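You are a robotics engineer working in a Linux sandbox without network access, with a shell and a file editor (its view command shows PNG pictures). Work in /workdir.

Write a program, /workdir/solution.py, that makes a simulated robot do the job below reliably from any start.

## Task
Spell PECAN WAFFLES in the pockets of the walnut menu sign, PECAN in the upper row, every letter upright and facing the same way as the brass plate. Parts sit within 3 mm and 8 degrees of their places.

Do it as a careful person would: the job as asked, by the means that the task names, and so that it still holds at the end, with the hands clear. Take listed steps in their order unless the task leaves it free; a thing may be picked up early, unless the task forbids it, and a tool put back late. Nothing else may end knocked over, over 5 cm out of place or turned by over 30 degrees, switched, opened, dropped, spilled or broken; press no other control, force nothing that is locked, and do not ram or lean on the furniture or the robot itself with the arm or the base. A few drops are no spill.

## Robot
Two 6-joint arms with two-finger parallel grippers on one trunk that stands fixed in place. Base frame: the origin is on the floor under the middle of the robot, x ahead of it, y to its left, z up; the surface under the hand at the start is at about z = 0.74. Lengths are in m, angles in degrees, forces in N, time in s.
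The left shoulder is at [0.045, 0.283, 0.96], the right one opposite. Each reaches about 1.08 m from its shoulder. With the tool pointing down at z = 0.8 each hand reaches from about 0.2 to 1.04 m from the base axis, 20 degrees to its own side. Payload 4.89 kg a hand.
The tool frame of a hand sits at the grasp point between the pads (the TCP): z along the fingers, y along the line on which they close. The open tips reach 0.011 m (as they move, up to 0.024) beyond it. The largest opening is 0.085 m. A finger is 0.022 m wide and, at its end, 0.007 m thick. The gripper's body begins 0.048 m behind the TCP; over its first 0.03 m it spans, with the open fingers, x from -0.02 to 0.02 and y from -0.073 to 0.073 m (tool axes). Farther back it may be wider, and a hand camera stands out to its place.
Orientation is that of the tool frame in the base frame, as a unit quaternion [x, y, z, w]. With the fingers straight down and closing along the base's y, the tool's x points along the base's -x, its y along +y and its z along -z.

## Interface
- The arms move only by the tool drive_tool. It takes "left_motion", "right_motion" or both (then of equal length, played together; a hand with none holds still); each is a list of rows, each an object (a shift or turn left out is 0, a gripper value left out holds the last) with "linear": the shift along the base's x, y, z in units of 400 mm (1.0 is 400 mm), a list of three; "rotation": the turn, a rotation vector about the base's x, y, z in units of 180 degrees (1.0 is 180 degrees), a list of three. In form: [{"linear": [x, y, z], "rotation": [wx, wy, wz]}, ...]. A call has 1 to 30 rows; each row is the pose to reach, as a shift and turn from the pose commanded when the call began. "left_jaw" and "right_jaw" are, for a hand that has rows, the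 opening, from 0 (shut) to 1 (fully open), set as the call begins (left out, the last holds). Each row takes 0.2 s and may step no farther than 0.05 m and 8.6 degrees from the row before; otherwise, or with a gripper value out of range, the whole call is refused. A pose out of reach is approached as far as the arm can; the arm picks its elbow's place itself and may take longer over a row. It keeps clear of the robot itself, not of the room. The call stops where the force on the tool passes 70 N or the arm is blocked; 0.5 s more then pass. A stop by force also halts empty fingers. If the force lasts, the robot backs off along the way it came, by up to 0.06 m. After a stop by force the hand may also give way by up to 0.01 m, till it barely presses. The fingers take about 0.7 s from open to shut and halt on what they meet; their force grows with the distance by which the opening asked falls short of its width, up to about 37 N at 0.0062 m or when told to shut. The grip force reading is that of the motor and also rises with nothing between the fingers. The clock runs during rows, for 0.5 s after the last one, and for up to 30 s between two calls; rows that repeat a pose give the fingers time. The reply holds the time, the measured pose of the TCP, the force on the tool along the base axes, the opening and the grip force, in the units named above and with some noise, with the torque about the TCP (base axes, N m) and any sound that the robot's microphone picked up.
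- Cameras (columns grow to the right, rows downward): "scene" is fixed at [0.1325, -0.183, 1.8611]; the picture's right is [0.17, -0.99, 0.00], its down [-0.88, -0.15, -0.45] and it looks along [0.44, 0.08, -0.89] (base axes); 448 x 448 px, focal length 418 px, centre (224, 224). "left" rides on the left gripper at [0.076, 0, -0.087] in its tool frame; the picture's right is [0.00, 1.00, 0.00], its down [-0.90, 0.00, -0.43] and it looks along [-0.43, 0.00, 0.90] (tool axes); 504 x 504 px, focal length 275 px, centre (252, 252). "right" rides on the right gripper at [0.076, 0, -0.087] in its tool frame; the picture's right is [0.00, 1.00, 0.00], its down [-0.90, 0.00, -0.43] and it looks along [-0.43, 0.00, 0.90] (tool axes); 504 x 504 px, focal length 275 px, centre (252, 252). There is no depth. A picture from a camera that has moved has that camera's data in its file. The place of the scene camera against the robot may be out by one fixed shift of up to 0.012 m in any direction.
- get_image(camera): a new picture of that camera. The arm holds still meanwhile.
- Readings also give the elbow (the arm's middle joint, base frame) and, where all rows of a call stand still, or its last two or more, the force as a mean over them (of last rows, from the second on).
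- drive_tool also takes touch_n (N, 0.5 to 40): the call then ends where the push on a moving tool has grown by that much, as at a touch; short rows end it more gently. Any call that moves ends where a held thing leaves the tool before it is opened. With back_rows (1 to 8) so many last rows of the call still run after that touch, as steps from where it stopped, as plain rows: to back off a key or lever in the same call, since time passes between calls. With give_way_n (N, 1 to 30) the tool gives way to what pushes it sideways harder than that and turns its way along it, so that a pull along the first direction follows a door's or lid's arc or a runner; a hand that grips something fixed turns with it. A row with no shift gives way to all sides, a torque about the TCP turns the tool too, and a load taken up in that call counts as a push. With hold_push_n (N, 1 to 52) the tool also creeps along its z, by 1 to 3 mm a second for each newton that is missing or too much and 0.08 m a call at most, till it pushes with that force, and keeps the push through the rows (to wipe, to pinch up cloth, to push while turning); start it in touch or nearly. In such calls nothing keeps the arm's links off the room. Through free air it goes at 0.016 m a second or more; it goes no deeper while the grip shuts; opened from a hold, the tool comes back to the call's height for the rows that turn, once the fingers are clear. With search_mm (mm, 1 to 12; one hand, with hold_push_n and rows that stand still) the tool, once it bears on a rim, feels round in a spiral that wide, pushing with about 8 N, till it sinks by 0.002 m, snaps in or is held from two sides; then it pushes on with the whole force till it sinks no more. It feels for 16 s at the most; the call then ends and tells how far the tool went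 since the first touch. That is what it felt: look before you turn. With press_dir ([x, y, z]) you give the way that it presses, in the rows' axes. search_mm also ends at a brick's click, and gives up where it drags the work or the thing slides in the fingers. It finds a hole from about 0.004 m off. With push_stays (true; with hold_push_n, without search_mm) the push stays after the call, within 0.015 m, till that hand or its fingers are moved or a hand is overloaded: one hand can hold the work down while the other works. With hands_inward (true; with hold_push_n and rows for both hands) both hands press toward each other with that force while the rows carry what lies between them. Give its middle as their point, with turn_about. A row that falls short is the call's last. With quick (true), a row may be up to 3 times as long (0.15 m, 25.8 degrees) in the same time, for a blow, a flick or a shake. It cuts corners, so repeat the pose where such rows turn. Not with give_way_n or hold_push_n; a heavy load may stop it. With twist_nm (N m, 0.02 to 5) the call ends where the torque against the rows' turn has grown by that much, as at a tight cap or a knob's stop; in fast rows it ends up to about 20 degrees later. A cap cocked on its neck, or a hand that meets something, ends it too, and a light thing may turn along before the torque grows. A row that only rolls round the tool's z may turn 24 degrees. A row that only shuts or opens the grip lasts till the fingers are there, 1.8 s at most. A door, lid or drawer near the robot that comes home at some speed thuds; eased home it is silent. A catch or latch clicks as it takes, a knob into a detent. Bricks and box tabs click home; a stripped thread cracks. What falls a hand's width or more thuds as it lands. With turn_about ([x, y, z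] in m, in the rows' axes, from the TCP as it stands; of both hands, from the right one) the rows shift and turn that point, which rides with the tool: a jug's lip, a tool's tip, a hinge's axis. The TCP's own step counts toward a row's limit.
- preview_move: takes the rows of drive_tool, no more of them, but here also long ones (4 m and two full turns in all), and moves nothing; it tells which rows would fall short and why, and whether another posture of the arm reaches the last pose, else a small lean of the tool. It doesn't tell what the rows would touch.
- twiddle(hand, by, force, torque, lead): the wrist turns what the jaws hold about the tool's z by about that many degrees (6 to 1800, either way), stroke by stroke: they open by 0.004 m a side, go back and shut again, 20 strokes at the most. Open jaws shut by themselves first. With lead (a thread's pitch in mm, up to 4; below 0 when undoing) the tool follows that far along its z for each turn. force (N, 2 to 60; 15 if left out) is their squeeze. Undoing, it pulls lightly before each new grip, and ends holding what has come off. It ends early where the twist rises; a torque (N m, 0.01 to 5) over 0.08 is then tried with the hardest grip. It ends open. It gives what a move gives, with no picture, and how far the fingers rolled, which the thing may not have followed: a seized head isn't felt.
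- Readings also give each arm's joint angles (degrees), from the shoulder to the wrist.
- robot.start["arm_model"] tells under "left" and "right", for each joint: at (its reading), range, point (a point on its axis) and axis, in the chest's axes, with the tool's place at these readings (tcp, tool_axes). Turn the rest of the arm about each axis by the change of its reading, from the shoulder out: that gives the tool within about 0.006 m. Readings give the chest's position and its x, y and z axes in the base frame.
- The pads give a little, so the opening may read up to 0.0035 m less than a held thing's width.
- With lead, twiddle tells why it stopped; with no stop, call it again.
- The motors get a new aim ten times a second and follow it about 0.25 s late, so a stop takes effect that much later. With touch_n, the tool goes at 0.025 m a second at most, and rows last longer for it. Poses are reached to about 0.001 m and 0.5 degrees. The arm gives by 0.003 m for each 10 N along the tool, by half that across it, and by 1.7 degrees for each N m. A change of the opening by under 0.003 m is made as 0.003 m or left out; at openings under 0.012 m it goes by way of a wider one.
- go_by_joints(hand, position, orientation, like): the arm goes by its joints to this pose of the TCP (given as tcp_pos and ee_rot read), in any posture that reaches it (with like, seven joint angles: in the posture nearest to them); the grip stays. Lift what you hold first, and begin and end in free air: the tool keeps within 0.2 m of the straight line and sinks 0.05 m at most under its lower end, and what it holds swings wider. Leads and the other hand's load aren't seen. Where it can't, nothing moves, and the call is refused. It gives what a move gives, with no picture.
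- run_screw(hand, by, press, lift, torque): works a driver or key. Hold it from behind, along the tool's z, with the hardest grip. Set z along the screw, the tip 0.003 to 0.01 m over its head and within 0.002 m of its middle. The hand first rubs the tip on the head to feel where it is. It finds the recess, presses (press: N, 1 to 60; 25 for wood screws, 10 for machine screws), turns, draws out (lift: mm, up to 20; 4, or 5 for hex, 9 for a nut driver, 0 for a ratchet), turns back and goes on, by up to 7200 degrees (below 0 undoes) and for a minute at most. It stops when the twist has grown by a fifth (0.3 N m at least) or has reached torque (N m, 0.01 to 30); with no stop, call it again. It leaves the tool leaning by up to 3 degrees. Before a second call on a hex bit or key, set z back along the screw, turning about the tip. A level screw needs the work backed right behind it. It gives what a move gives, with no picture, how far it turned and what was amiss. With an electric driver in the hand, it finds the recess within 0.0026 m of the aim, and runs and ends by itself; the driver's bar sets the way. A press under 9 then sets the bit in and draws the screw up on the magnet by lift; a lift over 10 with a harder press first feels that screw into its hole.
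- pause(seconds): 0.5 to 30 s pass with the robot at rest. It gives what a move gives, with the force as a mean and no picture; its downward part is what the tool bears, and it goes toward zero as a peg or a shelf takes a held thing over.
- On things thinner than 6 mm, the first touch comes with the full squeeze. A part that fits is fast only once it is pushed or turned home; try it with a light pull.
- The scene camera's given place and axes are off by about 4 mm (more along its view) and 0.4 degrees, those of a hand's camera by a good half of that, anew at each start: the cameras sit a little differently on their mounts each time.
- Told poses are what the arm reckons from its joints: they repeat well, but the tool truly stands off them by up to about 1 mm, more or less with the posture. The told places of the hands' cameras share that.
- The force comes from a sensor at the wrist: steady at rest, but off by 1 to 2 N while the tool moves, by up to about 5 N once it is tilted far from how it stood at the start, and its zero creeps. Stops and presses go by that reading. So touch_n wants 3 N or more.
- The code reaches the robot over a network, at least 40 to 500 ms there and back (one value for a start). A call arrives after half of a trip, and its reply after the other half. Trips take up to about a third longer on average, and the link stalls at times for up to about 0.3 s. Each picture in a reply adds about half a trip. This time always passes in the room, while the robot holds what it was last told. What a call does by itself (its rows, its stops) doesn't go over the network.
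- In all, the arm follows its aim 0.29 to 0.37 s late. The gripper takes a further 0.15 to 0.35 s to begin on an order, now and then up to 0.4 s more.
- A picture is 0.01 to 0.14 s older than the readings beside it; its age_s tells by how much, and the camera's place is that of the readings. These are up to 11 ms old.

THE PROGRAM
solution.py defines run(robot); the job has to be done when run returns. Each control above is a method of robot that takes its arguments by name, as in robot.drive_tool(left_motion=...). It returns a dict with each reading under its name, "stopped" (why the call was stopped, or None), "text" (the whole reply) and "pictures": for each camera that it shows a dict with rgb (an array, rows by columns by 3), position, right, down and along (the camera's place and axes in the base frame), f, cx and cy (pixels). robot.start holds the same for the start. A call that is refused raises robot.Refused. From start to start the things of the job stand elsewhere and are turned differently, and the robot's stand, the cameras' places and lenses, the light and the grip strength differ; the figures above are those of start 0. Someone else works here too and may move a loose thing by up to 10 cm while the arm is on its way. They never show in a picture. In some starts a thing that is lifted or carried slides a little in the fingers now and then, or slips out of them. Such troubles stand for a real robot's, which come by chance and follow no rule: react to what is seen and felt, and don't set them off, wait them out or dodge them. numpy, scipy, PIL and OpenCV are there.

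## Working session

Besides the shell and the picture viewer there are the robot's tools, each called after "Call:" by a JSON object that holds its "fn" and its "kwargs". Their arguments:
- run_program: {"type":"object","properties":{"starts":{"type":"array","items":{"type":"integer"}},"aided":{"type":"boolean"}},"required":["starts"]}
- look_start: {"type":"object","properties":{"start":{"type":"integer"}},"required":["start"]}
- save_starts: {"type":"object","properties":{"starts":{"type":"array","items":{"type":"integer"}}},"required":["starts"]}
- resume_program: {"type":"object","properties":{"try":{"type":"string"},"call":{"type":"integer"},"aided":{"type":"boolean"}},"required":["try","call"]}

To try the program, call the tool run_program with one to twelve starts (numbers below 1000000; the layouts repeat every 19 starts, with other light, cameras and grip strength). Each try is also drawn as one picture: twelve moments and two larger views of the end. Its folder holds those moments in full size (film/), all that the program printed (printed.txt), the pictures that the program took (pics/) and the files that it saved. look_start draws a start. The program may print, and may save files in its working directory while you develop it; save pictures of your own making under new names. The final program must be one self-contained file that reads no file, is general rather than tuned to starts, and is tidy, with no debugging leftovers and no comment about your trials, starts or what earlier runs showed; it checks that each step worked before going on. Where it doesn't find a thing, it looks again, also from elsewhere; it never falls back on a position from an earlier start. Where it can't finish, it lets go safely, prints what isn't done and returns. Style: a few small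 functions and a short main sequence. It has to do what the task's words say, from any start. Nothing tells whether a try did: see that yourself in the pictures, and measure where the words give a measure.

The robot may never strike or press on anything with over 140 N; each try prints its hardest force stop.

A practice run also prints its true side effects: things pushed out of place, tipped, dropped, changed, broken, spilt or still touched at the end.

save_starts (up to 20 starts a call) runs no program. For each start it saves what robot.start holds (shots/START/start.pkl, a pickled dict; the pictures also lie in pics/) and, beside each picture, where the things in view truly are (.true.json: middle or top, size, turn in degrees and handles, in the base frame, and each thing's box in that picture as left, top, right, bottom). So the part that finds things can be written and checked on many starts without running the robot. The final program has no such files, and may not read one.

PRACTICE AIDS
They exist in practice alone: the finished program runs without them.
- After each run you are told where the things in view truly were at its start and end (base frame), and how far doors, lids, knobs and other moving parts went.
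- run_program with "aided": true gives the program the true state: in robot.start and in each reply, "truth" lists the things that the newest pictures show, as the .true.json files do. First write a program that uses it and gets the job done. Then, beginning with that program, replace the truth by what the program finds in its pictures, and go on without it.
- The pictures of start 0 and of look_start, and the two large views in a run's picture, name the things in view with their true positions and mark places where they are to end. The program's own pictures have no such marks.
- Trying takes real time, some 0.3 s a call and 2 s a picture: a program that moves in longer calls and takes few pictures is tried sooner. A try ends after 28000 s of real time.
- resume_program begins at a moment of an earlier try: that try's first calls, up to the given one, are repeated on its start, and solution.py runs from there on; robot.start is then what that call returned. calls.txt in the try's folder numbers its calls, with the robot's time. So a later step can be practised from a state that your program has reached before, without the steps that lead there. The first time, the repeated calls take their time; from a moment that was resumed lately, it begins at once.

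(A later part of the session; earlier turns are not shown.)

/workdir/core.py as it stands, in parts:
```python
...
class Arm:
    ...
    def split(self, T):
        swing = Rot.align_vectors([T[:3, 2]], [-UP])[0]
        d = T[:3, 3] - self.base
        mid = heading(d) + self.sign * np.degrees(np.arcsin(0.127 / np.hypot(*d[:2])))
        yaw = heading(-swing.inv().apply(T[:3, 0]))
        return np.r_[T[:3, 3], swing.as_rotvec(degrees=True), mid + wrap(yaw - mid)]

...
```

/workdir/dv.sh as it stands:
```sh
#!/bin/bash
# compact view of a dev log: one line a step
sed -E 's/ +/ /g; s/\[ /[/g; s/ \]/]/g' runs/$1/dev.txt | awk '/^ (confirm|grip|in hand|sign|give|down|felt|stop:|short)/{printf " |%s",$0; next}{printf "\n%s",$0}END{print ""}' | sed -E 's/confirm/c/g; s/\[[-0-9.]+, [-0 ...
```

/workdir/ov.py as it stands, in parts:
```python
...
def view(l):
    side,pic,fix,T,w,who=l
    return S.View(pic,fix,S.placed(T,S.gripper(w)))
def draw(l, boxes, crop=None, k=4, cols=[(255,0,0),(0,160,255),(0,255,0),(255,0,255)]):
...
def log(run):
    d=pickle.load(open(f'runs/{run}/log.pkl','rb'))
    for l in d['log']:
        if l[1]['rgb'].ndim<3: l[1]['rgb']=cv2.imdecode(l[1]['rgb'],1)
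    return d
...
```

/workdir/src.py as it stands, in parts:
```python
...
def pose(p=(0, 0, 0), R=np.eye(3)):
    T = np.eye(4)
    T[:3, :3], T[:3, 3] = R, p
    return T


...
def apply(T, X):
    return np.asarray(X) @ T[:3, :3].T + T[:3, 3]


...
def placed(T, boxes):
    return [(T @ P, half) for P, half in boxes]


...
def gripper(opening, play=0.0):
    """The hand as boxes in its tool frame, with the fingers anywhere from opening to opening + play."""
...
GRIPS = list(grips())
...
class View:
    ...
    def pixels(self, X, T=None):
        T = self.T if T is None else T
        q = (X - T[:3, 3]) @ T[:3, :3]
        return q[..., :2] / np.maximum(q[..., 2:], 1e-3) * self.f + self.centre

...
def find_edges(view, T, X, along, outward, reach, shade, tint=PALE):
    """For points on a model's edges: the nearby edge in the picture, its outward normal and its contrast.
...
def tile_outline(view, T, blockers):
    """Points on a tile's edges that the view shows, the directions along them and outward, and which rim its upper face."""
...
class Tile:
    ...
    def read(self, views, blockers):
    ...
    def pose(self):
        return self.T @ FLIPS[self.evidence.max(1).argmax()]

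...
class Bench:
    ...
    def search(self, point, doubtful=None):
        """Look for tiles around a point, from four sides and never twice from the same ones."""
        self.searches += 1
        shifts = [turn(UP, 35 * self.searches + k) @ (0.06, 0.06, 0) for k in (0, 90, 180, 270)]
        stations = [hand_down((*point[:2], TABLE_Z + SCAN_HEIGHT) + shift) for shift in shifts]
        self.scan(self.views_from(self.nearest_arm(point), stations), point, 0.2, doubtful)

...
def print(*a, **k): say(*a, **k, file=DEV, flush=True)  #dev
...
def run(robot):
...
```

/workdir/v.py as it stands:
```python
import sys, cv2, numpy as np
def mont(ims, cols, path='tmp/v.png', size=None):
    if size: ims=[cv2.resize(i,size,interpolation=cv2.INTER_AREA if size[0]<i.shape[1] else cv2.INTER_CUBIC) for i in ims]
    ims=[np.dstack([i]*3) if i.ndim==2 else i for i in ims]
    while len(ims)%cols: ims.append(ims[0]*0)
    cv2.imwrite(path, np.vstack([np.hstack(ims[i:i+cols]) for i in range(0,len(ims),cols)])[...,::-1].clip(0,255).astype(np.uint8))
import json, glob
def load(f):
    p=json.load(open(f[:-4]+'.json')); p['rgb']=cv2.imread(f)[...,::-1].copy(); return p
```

```bash
cd /workdir; cp src.py src_v2.py; ./dv.sh 016_start43 | cut -c1-1500; ls -la runs/016_start43 runs/016_start43/film | head -40
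```

```text
find .93 #0
cal right .97 [0.6232 .0446 .7399] -2.93 [-1.8 1.9 -4.2]
cal left .98 [0.6236 .0451 .7398] -2.98 [-1.5 0.3 1.4]
scan #18 A(-14,333,41) B(-14,277,41) a_(-75,460,7) F(58,277,69) E(57,333,69) C(-54,194,35) F(58,220,69) E(57,389,69)
scan #24 O(-13,-333,41) N=(-146,-409,7) L=(-125,-241,7) P(-58,-416,35) S(59,-277,69) W(60,-389,69) T(59,-333,69) R(59,-221,69)
 step W(60,-389,69) right grip 2 .014 lean 0 pocket t 114.0 | c .92/0.94 [-0.3 0.] 0.5 #25 | c .77/0.88 [-0.1 0.2] 0.1 #26 | grip .0148 19.5 [-0.1 1. 0.3] | sign .96 [-0.5 -0.7] .11 total [-0.5 -0.7] #27 | ih 1.00 [-0.2 0. -0.2] 0.4 #27 | give [0.3 0.5 11.] 0.3 | down [0.3 0.1 10.5] .0148  | felt [2. -2. -1.8]  | sign .99 [0.9 -2.7] .31 total [0.4 -3.4] #28 | c .92/0.96 [0.3 0.2] 0.5 #28
 step A(-16,336,41) left grip 0 .014 lean 0 pocket t 95.1 | c .92/0.96 [-0.3 -0.5] 1.2 #29 | c .87/0.94 [0.1 -0.] 0.1 #30 | grip .0148 19.6 [0. 0.5 -0.4] | sign .99 [-0. -0.1] .01 total [0.3 -3.5] #31 | ih 1.00 [-0.3 0. -0.1] 0.9 #31 | give [-1.4 0.1 11.7] 0.5 | down [-0.9 -0.2 1.8] .0148  | sign .98 [0.2 0.1] .04 total [0.5 -3.4] #32 | c .92/0.92 [-0.9 0.4] 0.3 #32
 step F(56,224,69) left grip 0 .014 lean 0 pocket t 222.1 | c .87/0.88 [0.3 0.3] 0.8 #33 | c .62/0.78 [-0.1 -0.] 0.1 #34 | grip .0148 20.1 [0.3 0.1 0.1] | sign .99 [0.1 0.] .08 total [0.6 -3.3] #35 | ih .53 [-1. 0. -0.1] 1.4 #35 | ih .53 [2.3 0. -0.1] 3.2 #35 | stop: and): the force on the tool changed by as much as was asked; the commanded [-0.6 -0.3 2.1] | sign .98 [0.1 -0.1] .04 total [0.7 -3.5] #36 | ih .33 [-1. 0. -0.1] 1.8 #36 | ih .53 [2.3 0. 0.] 2.9 #36 | stop: and): the force on the tool changed by as much as was asked; the commanded [-0.5 -0.4 2.1] | sign .96 [-0.5 0.] .05 total [0.2 -3.4] #37 | ih .47 [-1.3 0. -0.] 2.1 #37 | ih .53 [2.3 0. -0.1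] 3.0 #37 | stop: and): the force on the tool changed by as much as was asked; the commanded [0.3 0.4 1.9] | ih .20 [-0. 0. -0.] 0.0 #38 | ih .60 [2.1 0. -0.1] 2.9 #38 | stop: and): the force on the tool changed by as much as was asked; the commanded [-0.3 0. 4.8] | ih .27 [0.1 0. 0.] 0.0 #39 | ih .53 [2.1 0. -0.] 2.7 #39 | stop: and): the force on the tool changed by as much as was asked; the commanded [-0.3 -0.4 4.8] | ih .20 [-0.2 0. -0.] 0.0 #40 | ih .60 [2. 0. -0.1] 2.9 #40 | stop: and): the force on the tool changed by as much as was asked; the commanded [0.2 0.2 5.] | ih .20 [0.7 0. 0.1] 0.2 #41 | ih .60 [2.5 0. 0.1] 1.1 #41 | stop: and): the force on the tool changed by as much as was asked; the commanded [0.3 0.2 4.8] | ih .20 [0.7 0. 0.] 0.2 #42 | ih .60 [2.4 0. 0.1] 1.1 #42 | stop: and): the force on the tool chang
Stopped: a tile would not go down
Not done: F F L E S P E C A N
runs/016_start43:
total 12916
drwxr-xr-x  4 agent agent     4096 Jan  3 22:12 .
drwxr-xr-x 33 agent agent     4096 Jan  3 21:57 ..
-rw-r--r--  1 agent agent     5489 Jan  1  1970 calls.txt
-rw-r--r--  1 agent agent     6082 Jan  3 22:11 dev.txt
drwxr-xr-x  2 agent agent     4096 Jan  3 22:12 film
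-rw-r--r--  1 agent agent  1292870 Jan  1  1970 film.png
-rw-r--r--  1 agent agent 11838425 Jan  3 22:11 log.pkl
drwxr-xr-x  2 agent agent     4096 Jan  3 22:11 pics
-rw-r--r--  1 agent agent       70 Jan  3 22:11 printed.txt
-rw-r--r--  1 agent agent    50097 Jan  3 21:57 solution.py

runs/016_start43/film:
total 2844
drwxr-xr-x 2 agent agent   4096 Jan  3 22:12 .
drwxr-xr-x 4 agent agent   4096 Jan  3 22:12 ..
-rw-r--r-- 1 agent agent 270148 Jan  1  1970 00_0s.png
-rw-r--r-- 1 agent agent 235431 Jan  1  1970 01_17s.png
-rw-r--r-- 1 agent agent 231950 Jan  1  1970 02_52s.png
-rw-r--r-- 1 agent agent 235507 Jan  1  1970 03_74s.png
-rw-r--r-- 1 agent agent 236147 Jan  1  1970 04_102s.png
-rw-r--r-- 1 agent agent 234562 Jan  1  1970 05_142s.png
-rw-r--r-- 1 agent agent 233608 Jan  1  1970 06_184s.png
-rw-r--r-- 1 agent agent 233566 Jan  1  1970 07_235s.png
-rw-r--r-- 1 agent agent 230974 Jan  1  1970 08_277s.png
-rw-r--r-- 1 agent agent 233637 Jan  1  1970 09_325s.png
-rw-r--r-- 1 agent agent 231907 Jan  1  1970 10_406s.png
-rw-r--r-- 1 agent agent 267898 Jan  1  1970 11_453s.png
```

View /workdir/runs/016_start49/film.png

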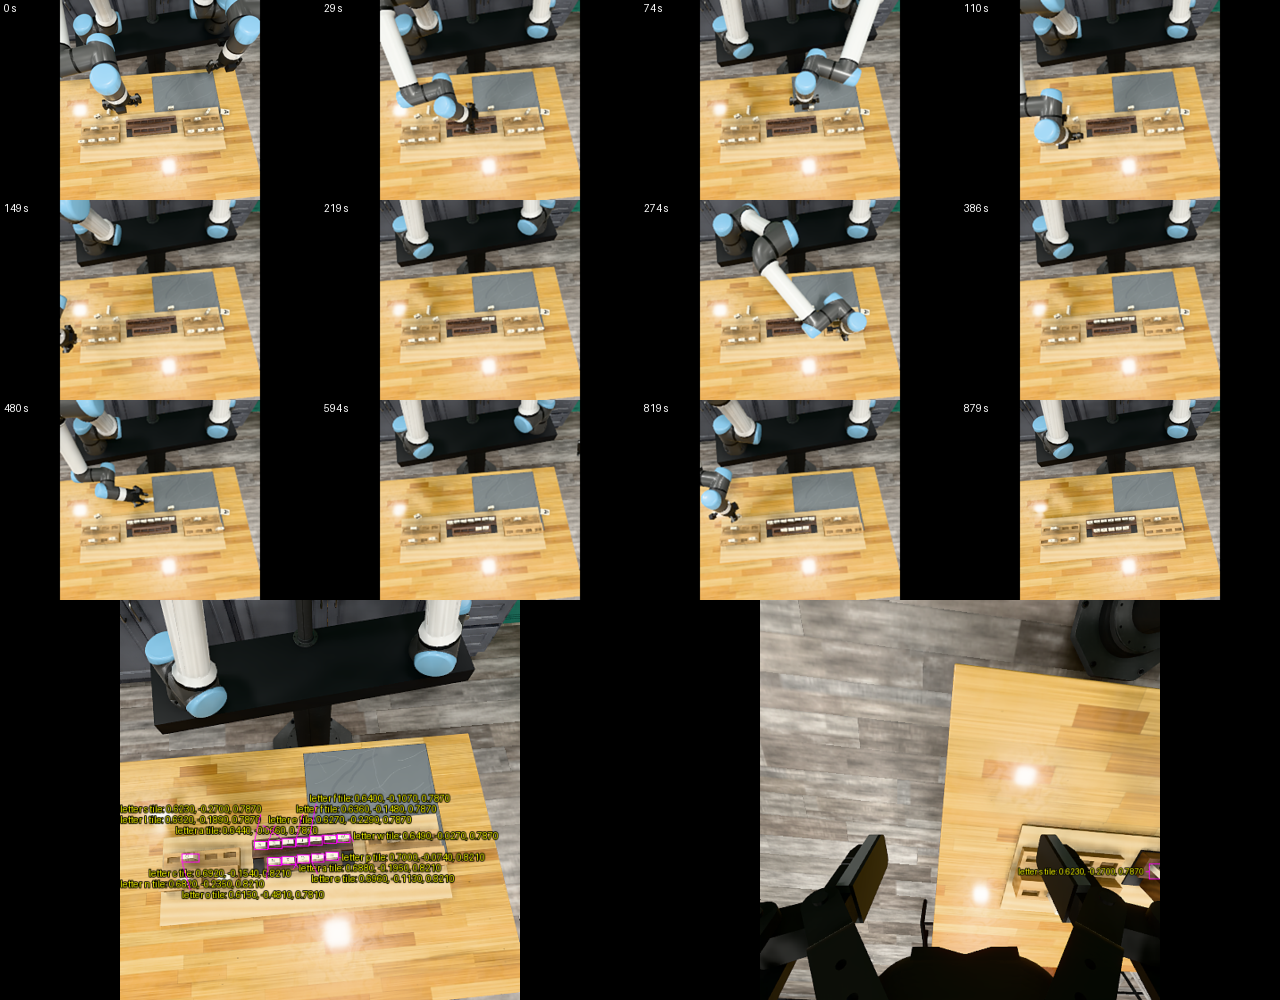

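```bash
cd /workdir && cat > t35.py <<'E'
from ov import *
d=log('016_start43')
mont([draw(d['log'][i],[(T,S.TILE) for T in d['note'].get(i,[])][:n],(202,215,100,170),4) for n in (0,1) for i in (31,35,38)],3)
E
python3 t35.py; for r in runs/016*; do echo $r $(grep -m1 ' grip 0\.' $r/dev.txt | awk '{print $3}') felt $(grep -c felt $r/dev.txt) stop $(grep -c stop: $r/dev.txt) short $(grep -c short $r/dev.txt) lost $(grep -c LOST $r/dev.txt) gone $(grep -c gone $r/dev.txt) steps $(grep -c step $r/dev.txt) ih $(grep 'in hand' $r/dev.txt | awk '$3<0.75{printf "%s%s ",$3,$NF}'); done
```

```text
runs/016_start39 36.7 felt 2 stop 0 short 0 lost 0 gone 0 steps 17 ih 0.57#27 0.57#27 0.00#47 0.57#47 0.73#51 0.62#74 0.67#74 0.53#82 0.12#87 0.67#91 0.67#91
runs/016_start40 37.8 felt 2 stop 0 short 0 lost 0 gone 0 steps 13 ih 0.07#43 0.47#43 0.43#47 0.71#47 0.04#64 0.71#72
runs/016_start42 24.3 felt 1 stop 0 short 0 lost 0 gone 0 steps 14 ih
runs/016_start43 19.5 felt 1 stop 21 short 0 lost 0 gone 0 steps 3 ih 0.53#35 0.53#35 0.33#36 0.53#36 0.47#37 0.53#37 0.20#38 0.60#38 0.27#39 0.53#39 0.20#40 0.60#40 0.20#41 0.60#41 0.20#42 0.60#42 0.13#43 0.60#43 0.13#44 0.53#44 0.07#45 0.53#45 0.07#46 0.53#46 0.07#47 0.27#47 0.07#48 0.33#48 0.07#49 0.33#49 0.27#50 0.53#50 0.27#51 0.53#51 0.20#52 0.47#52 0.13#53 0.47#53 0.27#54 0.60#54 0.27#55 0.47#55
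runs/016_start46 44.8 felt 1 stop 0 short 0 lost 0 gone 0 steps 16 ih 0.64#75 0.67#79 0.73#83
runs/016_start47 44.0 felt 0 stop 0 short 0 lost 0 gone 0 steps 14 ih
runs/016_start49 23.2 felt 0 stop 0 short 0 lost 0 gone 0 steps 16 ih 0.73#80
runs/016_start53 20.9 felt 0 stop 0 short 0 lost 0 gone 0 steps 19 ih 0.33#51 0.73#51 0.33#84 0.67#84 0.62#88
```

View /workdir/tmp/v.png

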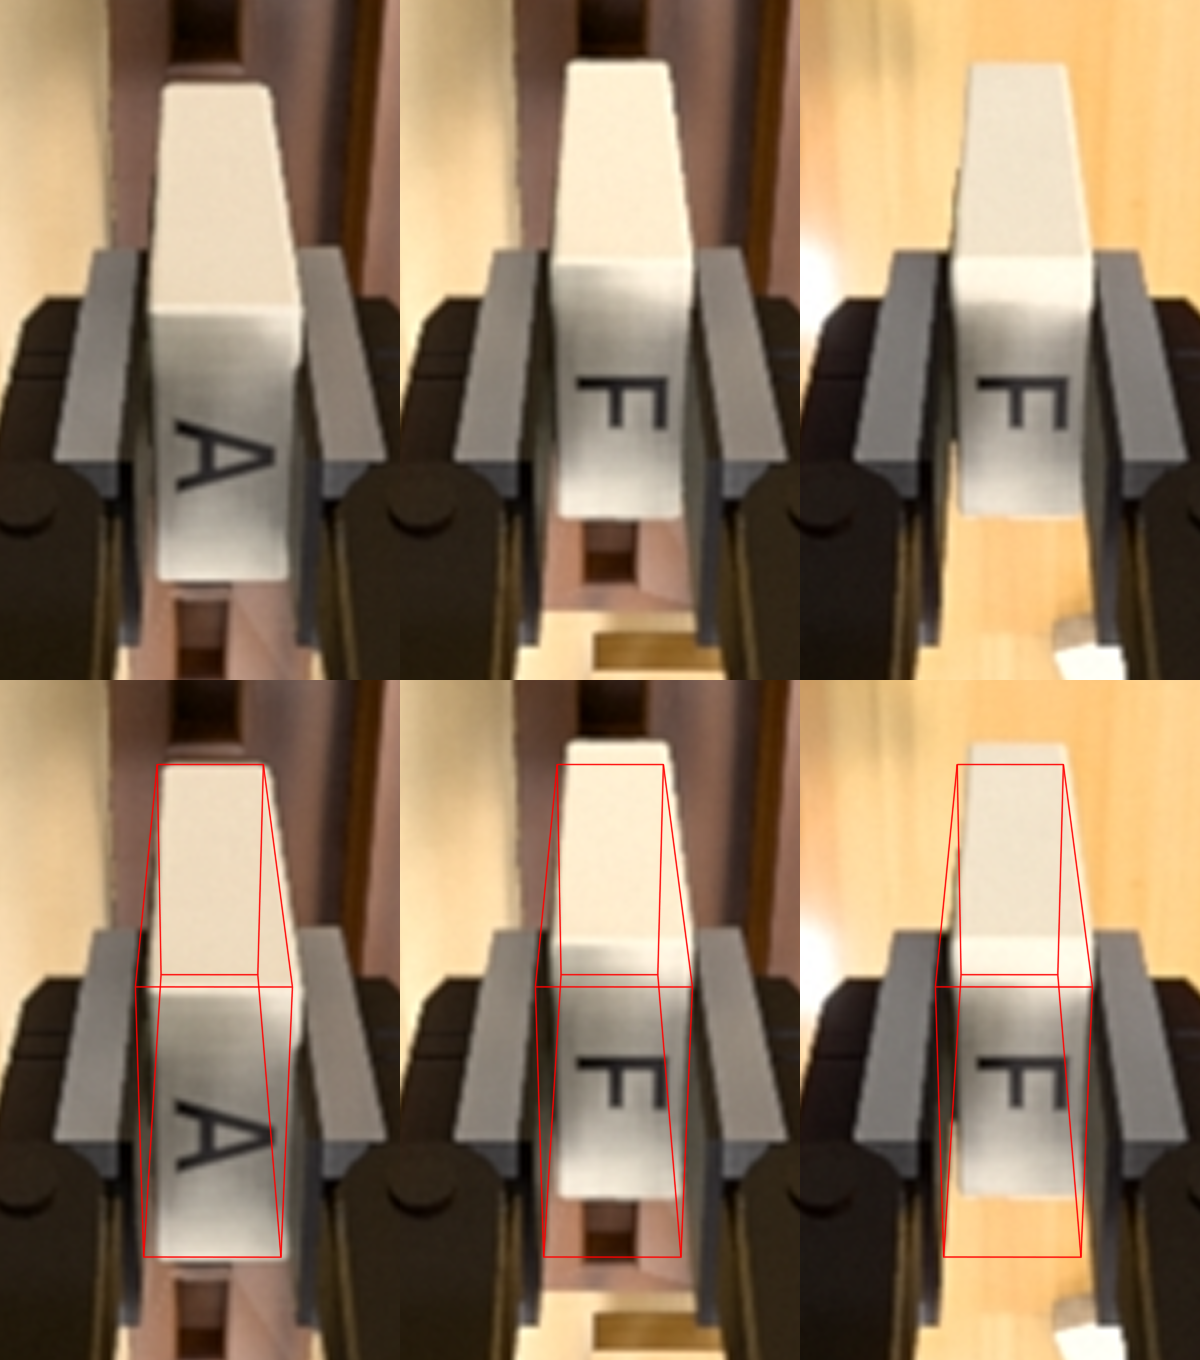

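```bash
cd /workdir && cat > t35.py <<'E'
from ov import *
ims=[]
for r,I in ((39,(27,47,74,82,87,91)),(40,(43,47,64)),(53,(51,84,88))):
    d=log('016_start%d'%r)
    ims+=[draw(d['log'][i],[(T,S.TILE) for T in d['note'].get(i,[])][:1],(187,205,130,200),2) for i in I]
mont(ims,6)
E
python3 t35.py; for r in 39 40 42 46 53; do ./dv.sh 016_start$r | grep -E 'felt|ih \.[0-6]' | sed -E 's/\| c [^|]*//g; s/total [^#]*//g; s/\| grip[^|]*//' | cut -c1-330; done
```

```text
 step W(59,-388,69) right grip 2 .014 lean 0 pocket t 123.3 | sign 1.00 [-0.1 1.] .09 #27 | ih .57 [-0.4 0. 0.1] 0.6 #27 | ih .57 [-0.3 0. 0.1] 0.9 #27 | give [-1.9 -0.7 11.2] 0.5 | down [-2. -0.9 1.4] .0147  | sign 1.00 [-0. -0.3] .03 #28 
 step L(-13,-220,41) right grip 2 .014 lean 0 pocket t 279.5 | sign 1.00 [0.1 1.4] .09 #47 | ih .00 [0.3 0. 0.] 0.5 #47 | ih .57 [2.2 0. -0.3] 6.0 #47 | give [-1.2 0.1 13.8] 0.5 | down [-1.4 0.2 13.7] .0147  | felt [-2. 4. -0.3] it sank and bears again, or is held fro | sign .99 [0. -0.2] 0.0 #48 
 step E(58,332,69) left grip 0 .014 lean 0 pocket t 356.4 | sign 1.00 [-0.4 -1.] 0.0 #51 | ih .73 [0.2 0. -0.2] 0.2 #51 | give [-0.3 -0.1 11.5] 0.4 | down [-0.4 -0.4 11.2] .0147  | felt [-1.2 -0.3 -0.1] t sank and bears again, or is held from | sign .98 [0.1 0.2] .06 #52 
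 step P(-171,0,27) right grip 24 .034 lean 0 pocket t 622.5 | sign 1.00 [-0.3 -0.5] .05 #74 | ih .62 [0.5 0. 0.] 0.4 #74 | ih .67 [-0.1 0. -0.] 1.8 #74 | give [0.6 -0.5 6.9] 0.4 | down [0.8 -0.2 0.3] .034  | sign 1.00 [0.1 0.1] .01 #75 
 step C(-45,338,35) left grip 0 .014 lean 0 pocket t 708.0 | sign .96 [0.2 0.1] .11 #82 | ih .53 [-0.3 0. -0.1] 0.1 #82 | ih .93 [-1.2 0. -0.2] 2.7 #82 | give [-1.1 0.3 10.4] 0.4 | down [-0.8 -0. 0.3] .0147  | sign 1.00 [0.1 -0.6] .11 #83 
 step A_(1,480,7) left grip 47 .034 lean 50 stop up 1 t 767.1 | ih .12 [-0.7 0. -0.1] 0.2 #87 | ih 1.00 [3.6 0. 0.7] 1.7 #87 | down [-0.1 0. 1.6] .034  
 step A(-170,1,27) left grip 0 .014 lean 0 pocket t 818.8 | sign 1.00 [-0.1 -0.] .06 #91 | ih .67 [0.3 0. -0.2] 0.3 #91 | ih .67 [0.3 0. -0.1] 0.3 #91 | give [-0.4 0.1 6.4] 0.3 | down [-0.3 0.1 -0.3] .0147  | sign 1.00 [-0.1 0.3] 0.0 #92 
 step W(60,-389,69) right grip 2 .014 lean 0 pocket t 134.2 | sign 1.00 [0.2 -0.6] .14 #27 | ih 1.00 [-0.8 0. 0.3] 0.0 #27 | give [-1. 0.6 11.2] 0.2 | down [-1.2 0.7 10.8] .0148  | felt [2.6 -0.4 -0.2]  | sign 1.00 [1.9 -0.8] .53 #28 
 step L(-13,-220,41) right grip 2 .014 lean 0 pocket t 212.9 | sign 1.00 [0.3 0.1] .13 #43 | ih .07 [0.2 0. 0.] 0.2 #43 | ih .47 [2.2 0. -0.1] 2.7 #43 | give [-1.7 2. 15.6] 0.4 | down [-2. 2. 15.1] .0148  | felt [-2.5 3.7 3.9] it sank and bears again, or is held fro | sign .99 [-1. 0.2] 0.1 #44 
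 step E(54,334,69) left grip 0 .014 lean 0 pocket t 340.5 | sign 1.00 [0.2 0.2] .12 #47 | ih .43 [-0. 0. -0.1] 1.4 #47 | ih .71 [1. 0. 0.1] 1.4 #47 | give [-2.3 0.8 10.1] 0.4 | down [-2.3 0.4 4.3] .0148  | sign .95 [-0.4 0.] 0.0 #48 
 step C_(33,461,7) left grip 47 .034 lean 50 stop up 1 t 595.7 | ih .04 [-0.2 0. -0.] 0.1 #64 | ih .92 [2.6 0. 0.3] 0.1 #64 | down [0.6 0. 3.6] .0339  
 step E(58,333,69) left grip 0 .014 lean 0 pocket t 307.9 | sign 1.00 [0.4 -0.5] .09 #47 | ih 1.00 [0.4 0. -0.2] 0.3 #47 | give [-0.6 0.3 11.1] 0.2 | down [-1.1 0.5 11.2] .0149  | felt [-3.8 -1.8 -0.2] t sank and bears again, or is held from | sign 1.00 [-1.6 -0.8] .51 #48 
 step W(58,-389,69) right grip 2 .014 lean 0 pocket t 128.6 | sign 1.00 [-0.1 -0.7] .05 #27 | ih 1.00 [-0.5 0. 0.4] 0.3 #27 | give [-0.2 0.6 11.4] 0.3 | down [-0.2 0.6 11.4] .0149  | felt [3.5 -1. 0.1]  | sign 1.00 [2.7 -2.7] .93 #28 
 step A(-64,250,35) left grip 0 .014 lean 0 pocket t 675.8 | sign 1.00 [-0. 0.] .15 #75 | ih .64 [-0.8 0. -0.3] 0.1 #75 | ih .86 [-1.1 0. -0.4] 0.7 #75 | give [-1.4 -0.1 8.9] 0.4 | down [-1.3 -0.3 -0.2] .0149  | sign 1.00 [-0.4 -0.6] .04 #76 
 step N=(-128,-387,7) right grip 32 .034 lean 0 stop up 0 t 513.8 | ih .67 [-0.5 0. 0.2] 0.8 #79 | ih .82 [-0.7 0. 0.1] 1.9 #79 | down [0.3 -0.3 1.2] .0341  
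 step L(-16,-219,41) right grip 2 .014 lean 0 pocket t 365.5 | sign .99 [-1.8 2.] .09 #51 | ih .33 [0.9 0. 0.1] 0.6 #51 | ih .73 [2.7 0. 0.4] 0.3 #51 | give [-0.1 -0.3 6.1] 0.3 | down [-0.1 -0.2 -0.7] .0148  | sign .95 [0.3 -0.1] .25 #52 
 step P(-36,-467,27) right grip 2 .014 lean 0 stop up 1 t 644.0 | ih .33 [-0.8 0. -0.1] 0.3 #84 | ih .67 [2. 0. -0.1] 1.3 #84 | down [0.7 -0.4 -0.2] .0148  
 step P(-170,-3,27) left grip 24 .034 lean 0 pocket t 467.1 | sign .97 [2.6 -1.7] .12 #88 | ih .62 [0. 0. 0.] 0.3 #88 | ih .85 [0.5 0. 0.2] 0.8 #88 | give [-0.2 -0.1 9.] 0.5 | down [-0. 0.1 0.2] .0339  | sign 1.00 [0.1 0.1] .01 #89 
```

View /workdir/tmp/v.png

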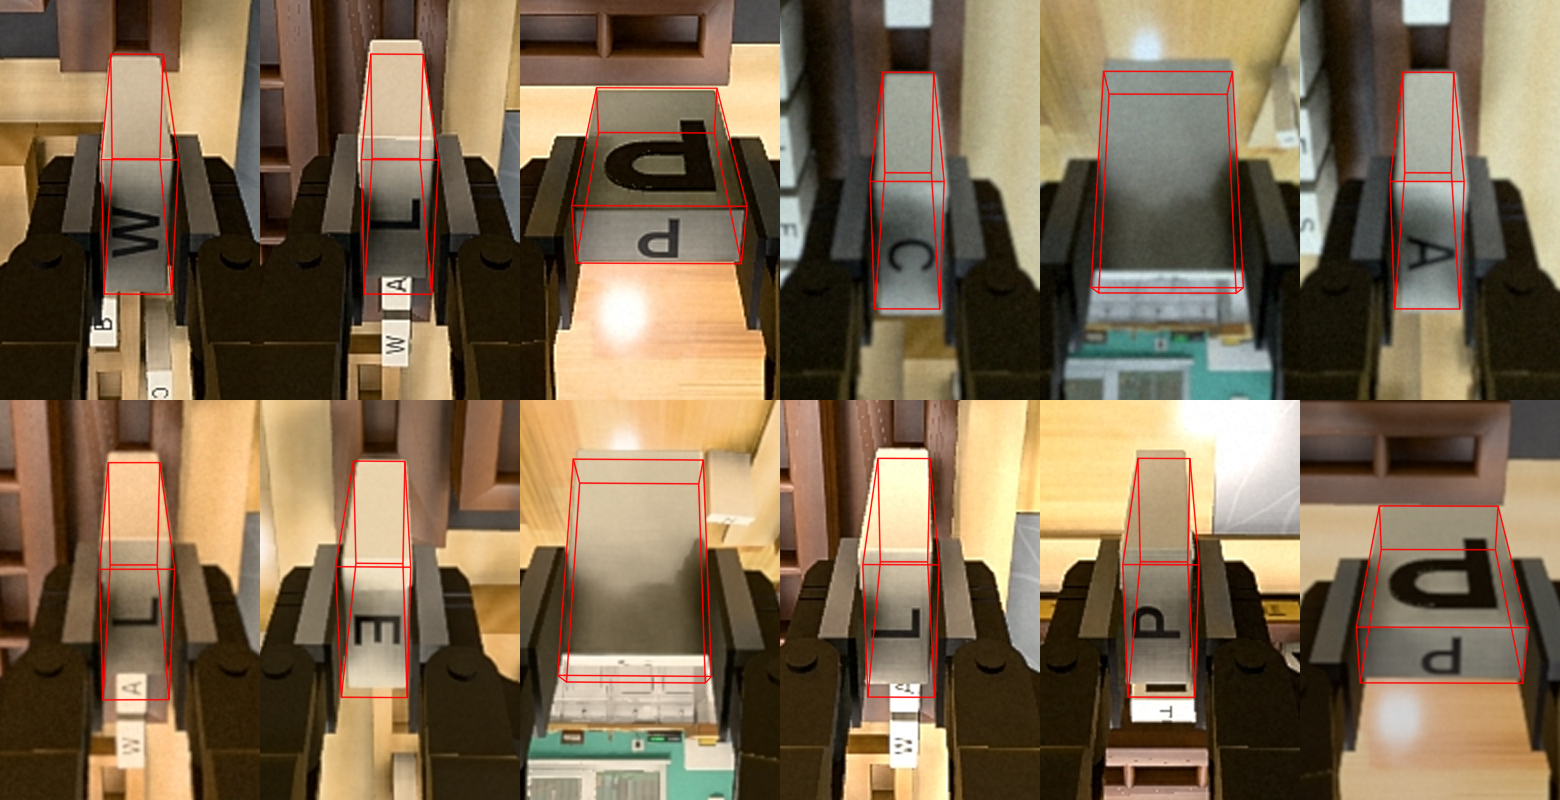

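```bash
cd /workdir && cat > ih.py <<'E'
from ov import *
import re,glob,os
def cases(run):
    d=log(run); out=[]; txt=open(f'runs/{run}/dev.txt').read()
    for blk in txt.split('  step ')[1:]:
        m=re.search(r'in hand .*?#(\d+)',blk)
        if not m: continue
        i=int(m.group(1)); l=d['log'][i]; head=blk.split('\n')[0]; g=int(re.search(r'grip (\d+)',head).group(1))
        vec=lambda k:[np.array(x.split(),float) for x in re.findall(k+r' \[([^\]]*)\]',blk)]
        end=(vec('down')+vec('felt')); sg=[np.array(x.split(),float) for x in re.findall(r'sign \S+ \[([^\]]*)\]',blk)]
        out.append(dict(run=run[9:],i=i,l=l,letter=head[0].upper(),grip=g,pocket='pocket' in head,end=end[-1] if end else None,give=(vec('give') or [None])[0],felt=bool(vec('felt')),drag=sg[-1] if sg else None))
    return out
if __name__=='__main__':
    C=[c for r in sorted(glob.glob('runs/%s*'%sys.argv[1])) for c in cases(os.path.basename(r))]
    pickle.dump(C,open('tmp/ih_%s.pkl'%sys.argv[1],'wb')); print(len(C))
E
python3 ih.py 016; cat > t36.py <<'E'
from ov import *
C=pickle.load(open('tmp/ih_016.pkl','rb'))
def side(v,tool,held):
    dy=0
    for reach in (5,3):
        X,al,out,_=S.tile_outline(v,tool@S.pose((0,dy,0))@held,[])
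        k=abs(al@held[1,:3])<.1; X,al=X[k],al[k]
        Q=S.apply(S.pose((0,dy,0))@held,X); sg=np.sign(Q[:,1]-dy)
        uv,n,c=S.find_edges(v,tool,Q,al@held[:3,:3].T,S.Y_AXIS,reach,0)
        p=v.pixels(S.apply(tool,Q)); per=((v.pixels(S.apply(tool,Q+[0,.001,0]))-p)*n).sum(1)
        e=((uv-p)*n).sum(1)/per
        lo=Q[:,2]>.026
        f=lambda m:[np.median(e[m&(sg==s)&(c>6)]) for s in (-1,1)]
        a,b=f(lo); A,B=f(~lo); r=(dy*1e3+(a+b)/2,b-a,dy*1e3+(A+B)/2)
        dy+=np.mean(f(lo|~lo))/1e3
    return r
last=None
for c in sorted(C,key=lambda c:(c['run'],c['l'][0])):
    if not c['pocket'] or c['end'] is None: continue
    v=view(c['l']); tool=c['l'][3]; v.hand=S.placed(tool,S.gripper(c['l'][4]+.004))
    lo,w,hi=side(v,tool,inv(S.GRIPS[c['grip']].T))
    e=c['end'].copy()
    if c['felt']: e[:2]-=c['drag']
    e=e@tool[:3,:3]
    if (c['run'],c['l'][0])!=last: last=(c['run'],c['l'][0]); print('\n',*last,end=': ')
    print('%s%d %.1f/%.1f>%.1f%s'%(c['letter'],c['grip'],lo,hi,-e[1],'F' if c['felt'] else '*' if c['give'][2]>8.5 else ''),end='  ')
E
python3 t36.py 2>/dev/null
```

```text
106

 39 left: F0 0.6/1.0>0.6  F0 0.7/1.0>0.0  E0 0.7/1.0>1.3F  E0 0.7/1.0>-0.0*  C0 0.8/0.8>0.8*  A0 0.8/0.8>0.3  
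 39 right: W2 -0.9/-0.7>-2.0*  A2 -0.6/-0.7>-1.5*  L2 -0.4/-0.7>-1.9F  S2 -0.4/-0.7>-1.3*  P24 -0.1/-0.0>0.2  N2 -0.5/-0.7>-0.2  
 40 left: A0 0.7/0.8>0.5*  F0 0.6/0.8>2.0*  F0 0.6/0.8>0.9  E0 0.8/0.8>2.3*  E0 0.8/0.7>1.1*  C0 0.6/0.7>1.0*  A0 0.6/0.8>0.7  
 40 right: W2 -0.2/-0.2>0.7F  L2 -0.2/-0.3>-1.8F  S2 -0.0/-0.4>-0.4*  P2 -0.2/-0.3>-1.2  N0 0.7/0.9>1.2*  
 42 left: A0 0.7/0.9>0.2  F0 0.7/0.8>0.4  F0 0.9/0.8>0.2  E0 0.9/0.9>2.2F  E0 0.7/0.8>1.6*  C0 0.6/0.8>-0.1  A2 -0.0/-0.3>-1.2*  N0 0.6/0.9>0.3  
 42 right: W2 -0.3/-0.6>0.1  L2 -0.2/-0.5>0.1  S2 -0.2/-0.6>-1.1*  P2 -0.2/-0.5>-0.2  
 43 left: A0 0.9/1.2>0.9*  
 43 right: W2 -0.5/-0.2>1.1F  
 46 left: A0 0.8/0.6>0.2  F2 -0.2/-0.5>-0.1  F2 -0.4/-0.4>-0.9*  E2 -0.2/-0.5>-0.1  E2 -0.2/-0.4>-0.7*  C2 -0.3/-0.5>-0.3*  A0 0.7/0.7>1.2*  
 46 right: W2 -0.3/-0.5>0.4F  L2 -0.3/-0.6>0.1  S2 -0.4/-0.7>-0.3  P24 0.1/0.0>-0.0*  N2 -0.5/-0.5>-0.2*  
 47 left: A0 0.6/0.8>0.0  F0 0.6/0.8>0.0  F0 0.7/0.8>0.7*  E0 0.5/0.8>-0.0  C0 0.6/0.7>-0.1  
 47 right: W0 0.5/0.2>0.6  L0 0.1/0.3>0.3  E0 0.5/0.3>1.2*  S0 0.4/0.3>0.0  P2 -0.6/-0.9>-0.1  A2 -1.1/-0.9>-1.5*  N0 0.0/0.3>0.2  
 49 left: A0 0.9/1.0>1.3*  E0 0.8/1.0>0.7*  E0 0.8/1.0>1.2*  
 49 right: W2 -0.1/-0.2>0.2  F2 0.2/-0.1>-1.2*  F2 0.2/-0.0>0.0  L0 1.0/1.2>-0.0*  S2 0.1/-0.1>0.2  P2 -0.2/-0.1>-1.4*  C0 0.9/1.1>0.2  A2 -0.2/-0.1>-0.3  N0 1.1/1.1>1.1*  
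 53 left: A0 0.5/0.6>-0.1  F0 0.4/0.6>0.6  F0 0.4/0.6>0.3  P24 0.2/0.1>-0.1*  E0 0.4/0.7>0.6  C2 -0.4/-0.5>-0.7*  
 53 right: W0 0.2/0.2>0.2  L2 -0.8/-1.1>-0.1  E0 0.4/0.3>0.4  S0 0.3/0.2>1.1*  A2 -0.7/-1.0>-0.8*  N0 0.4/0.2>0.6  
```

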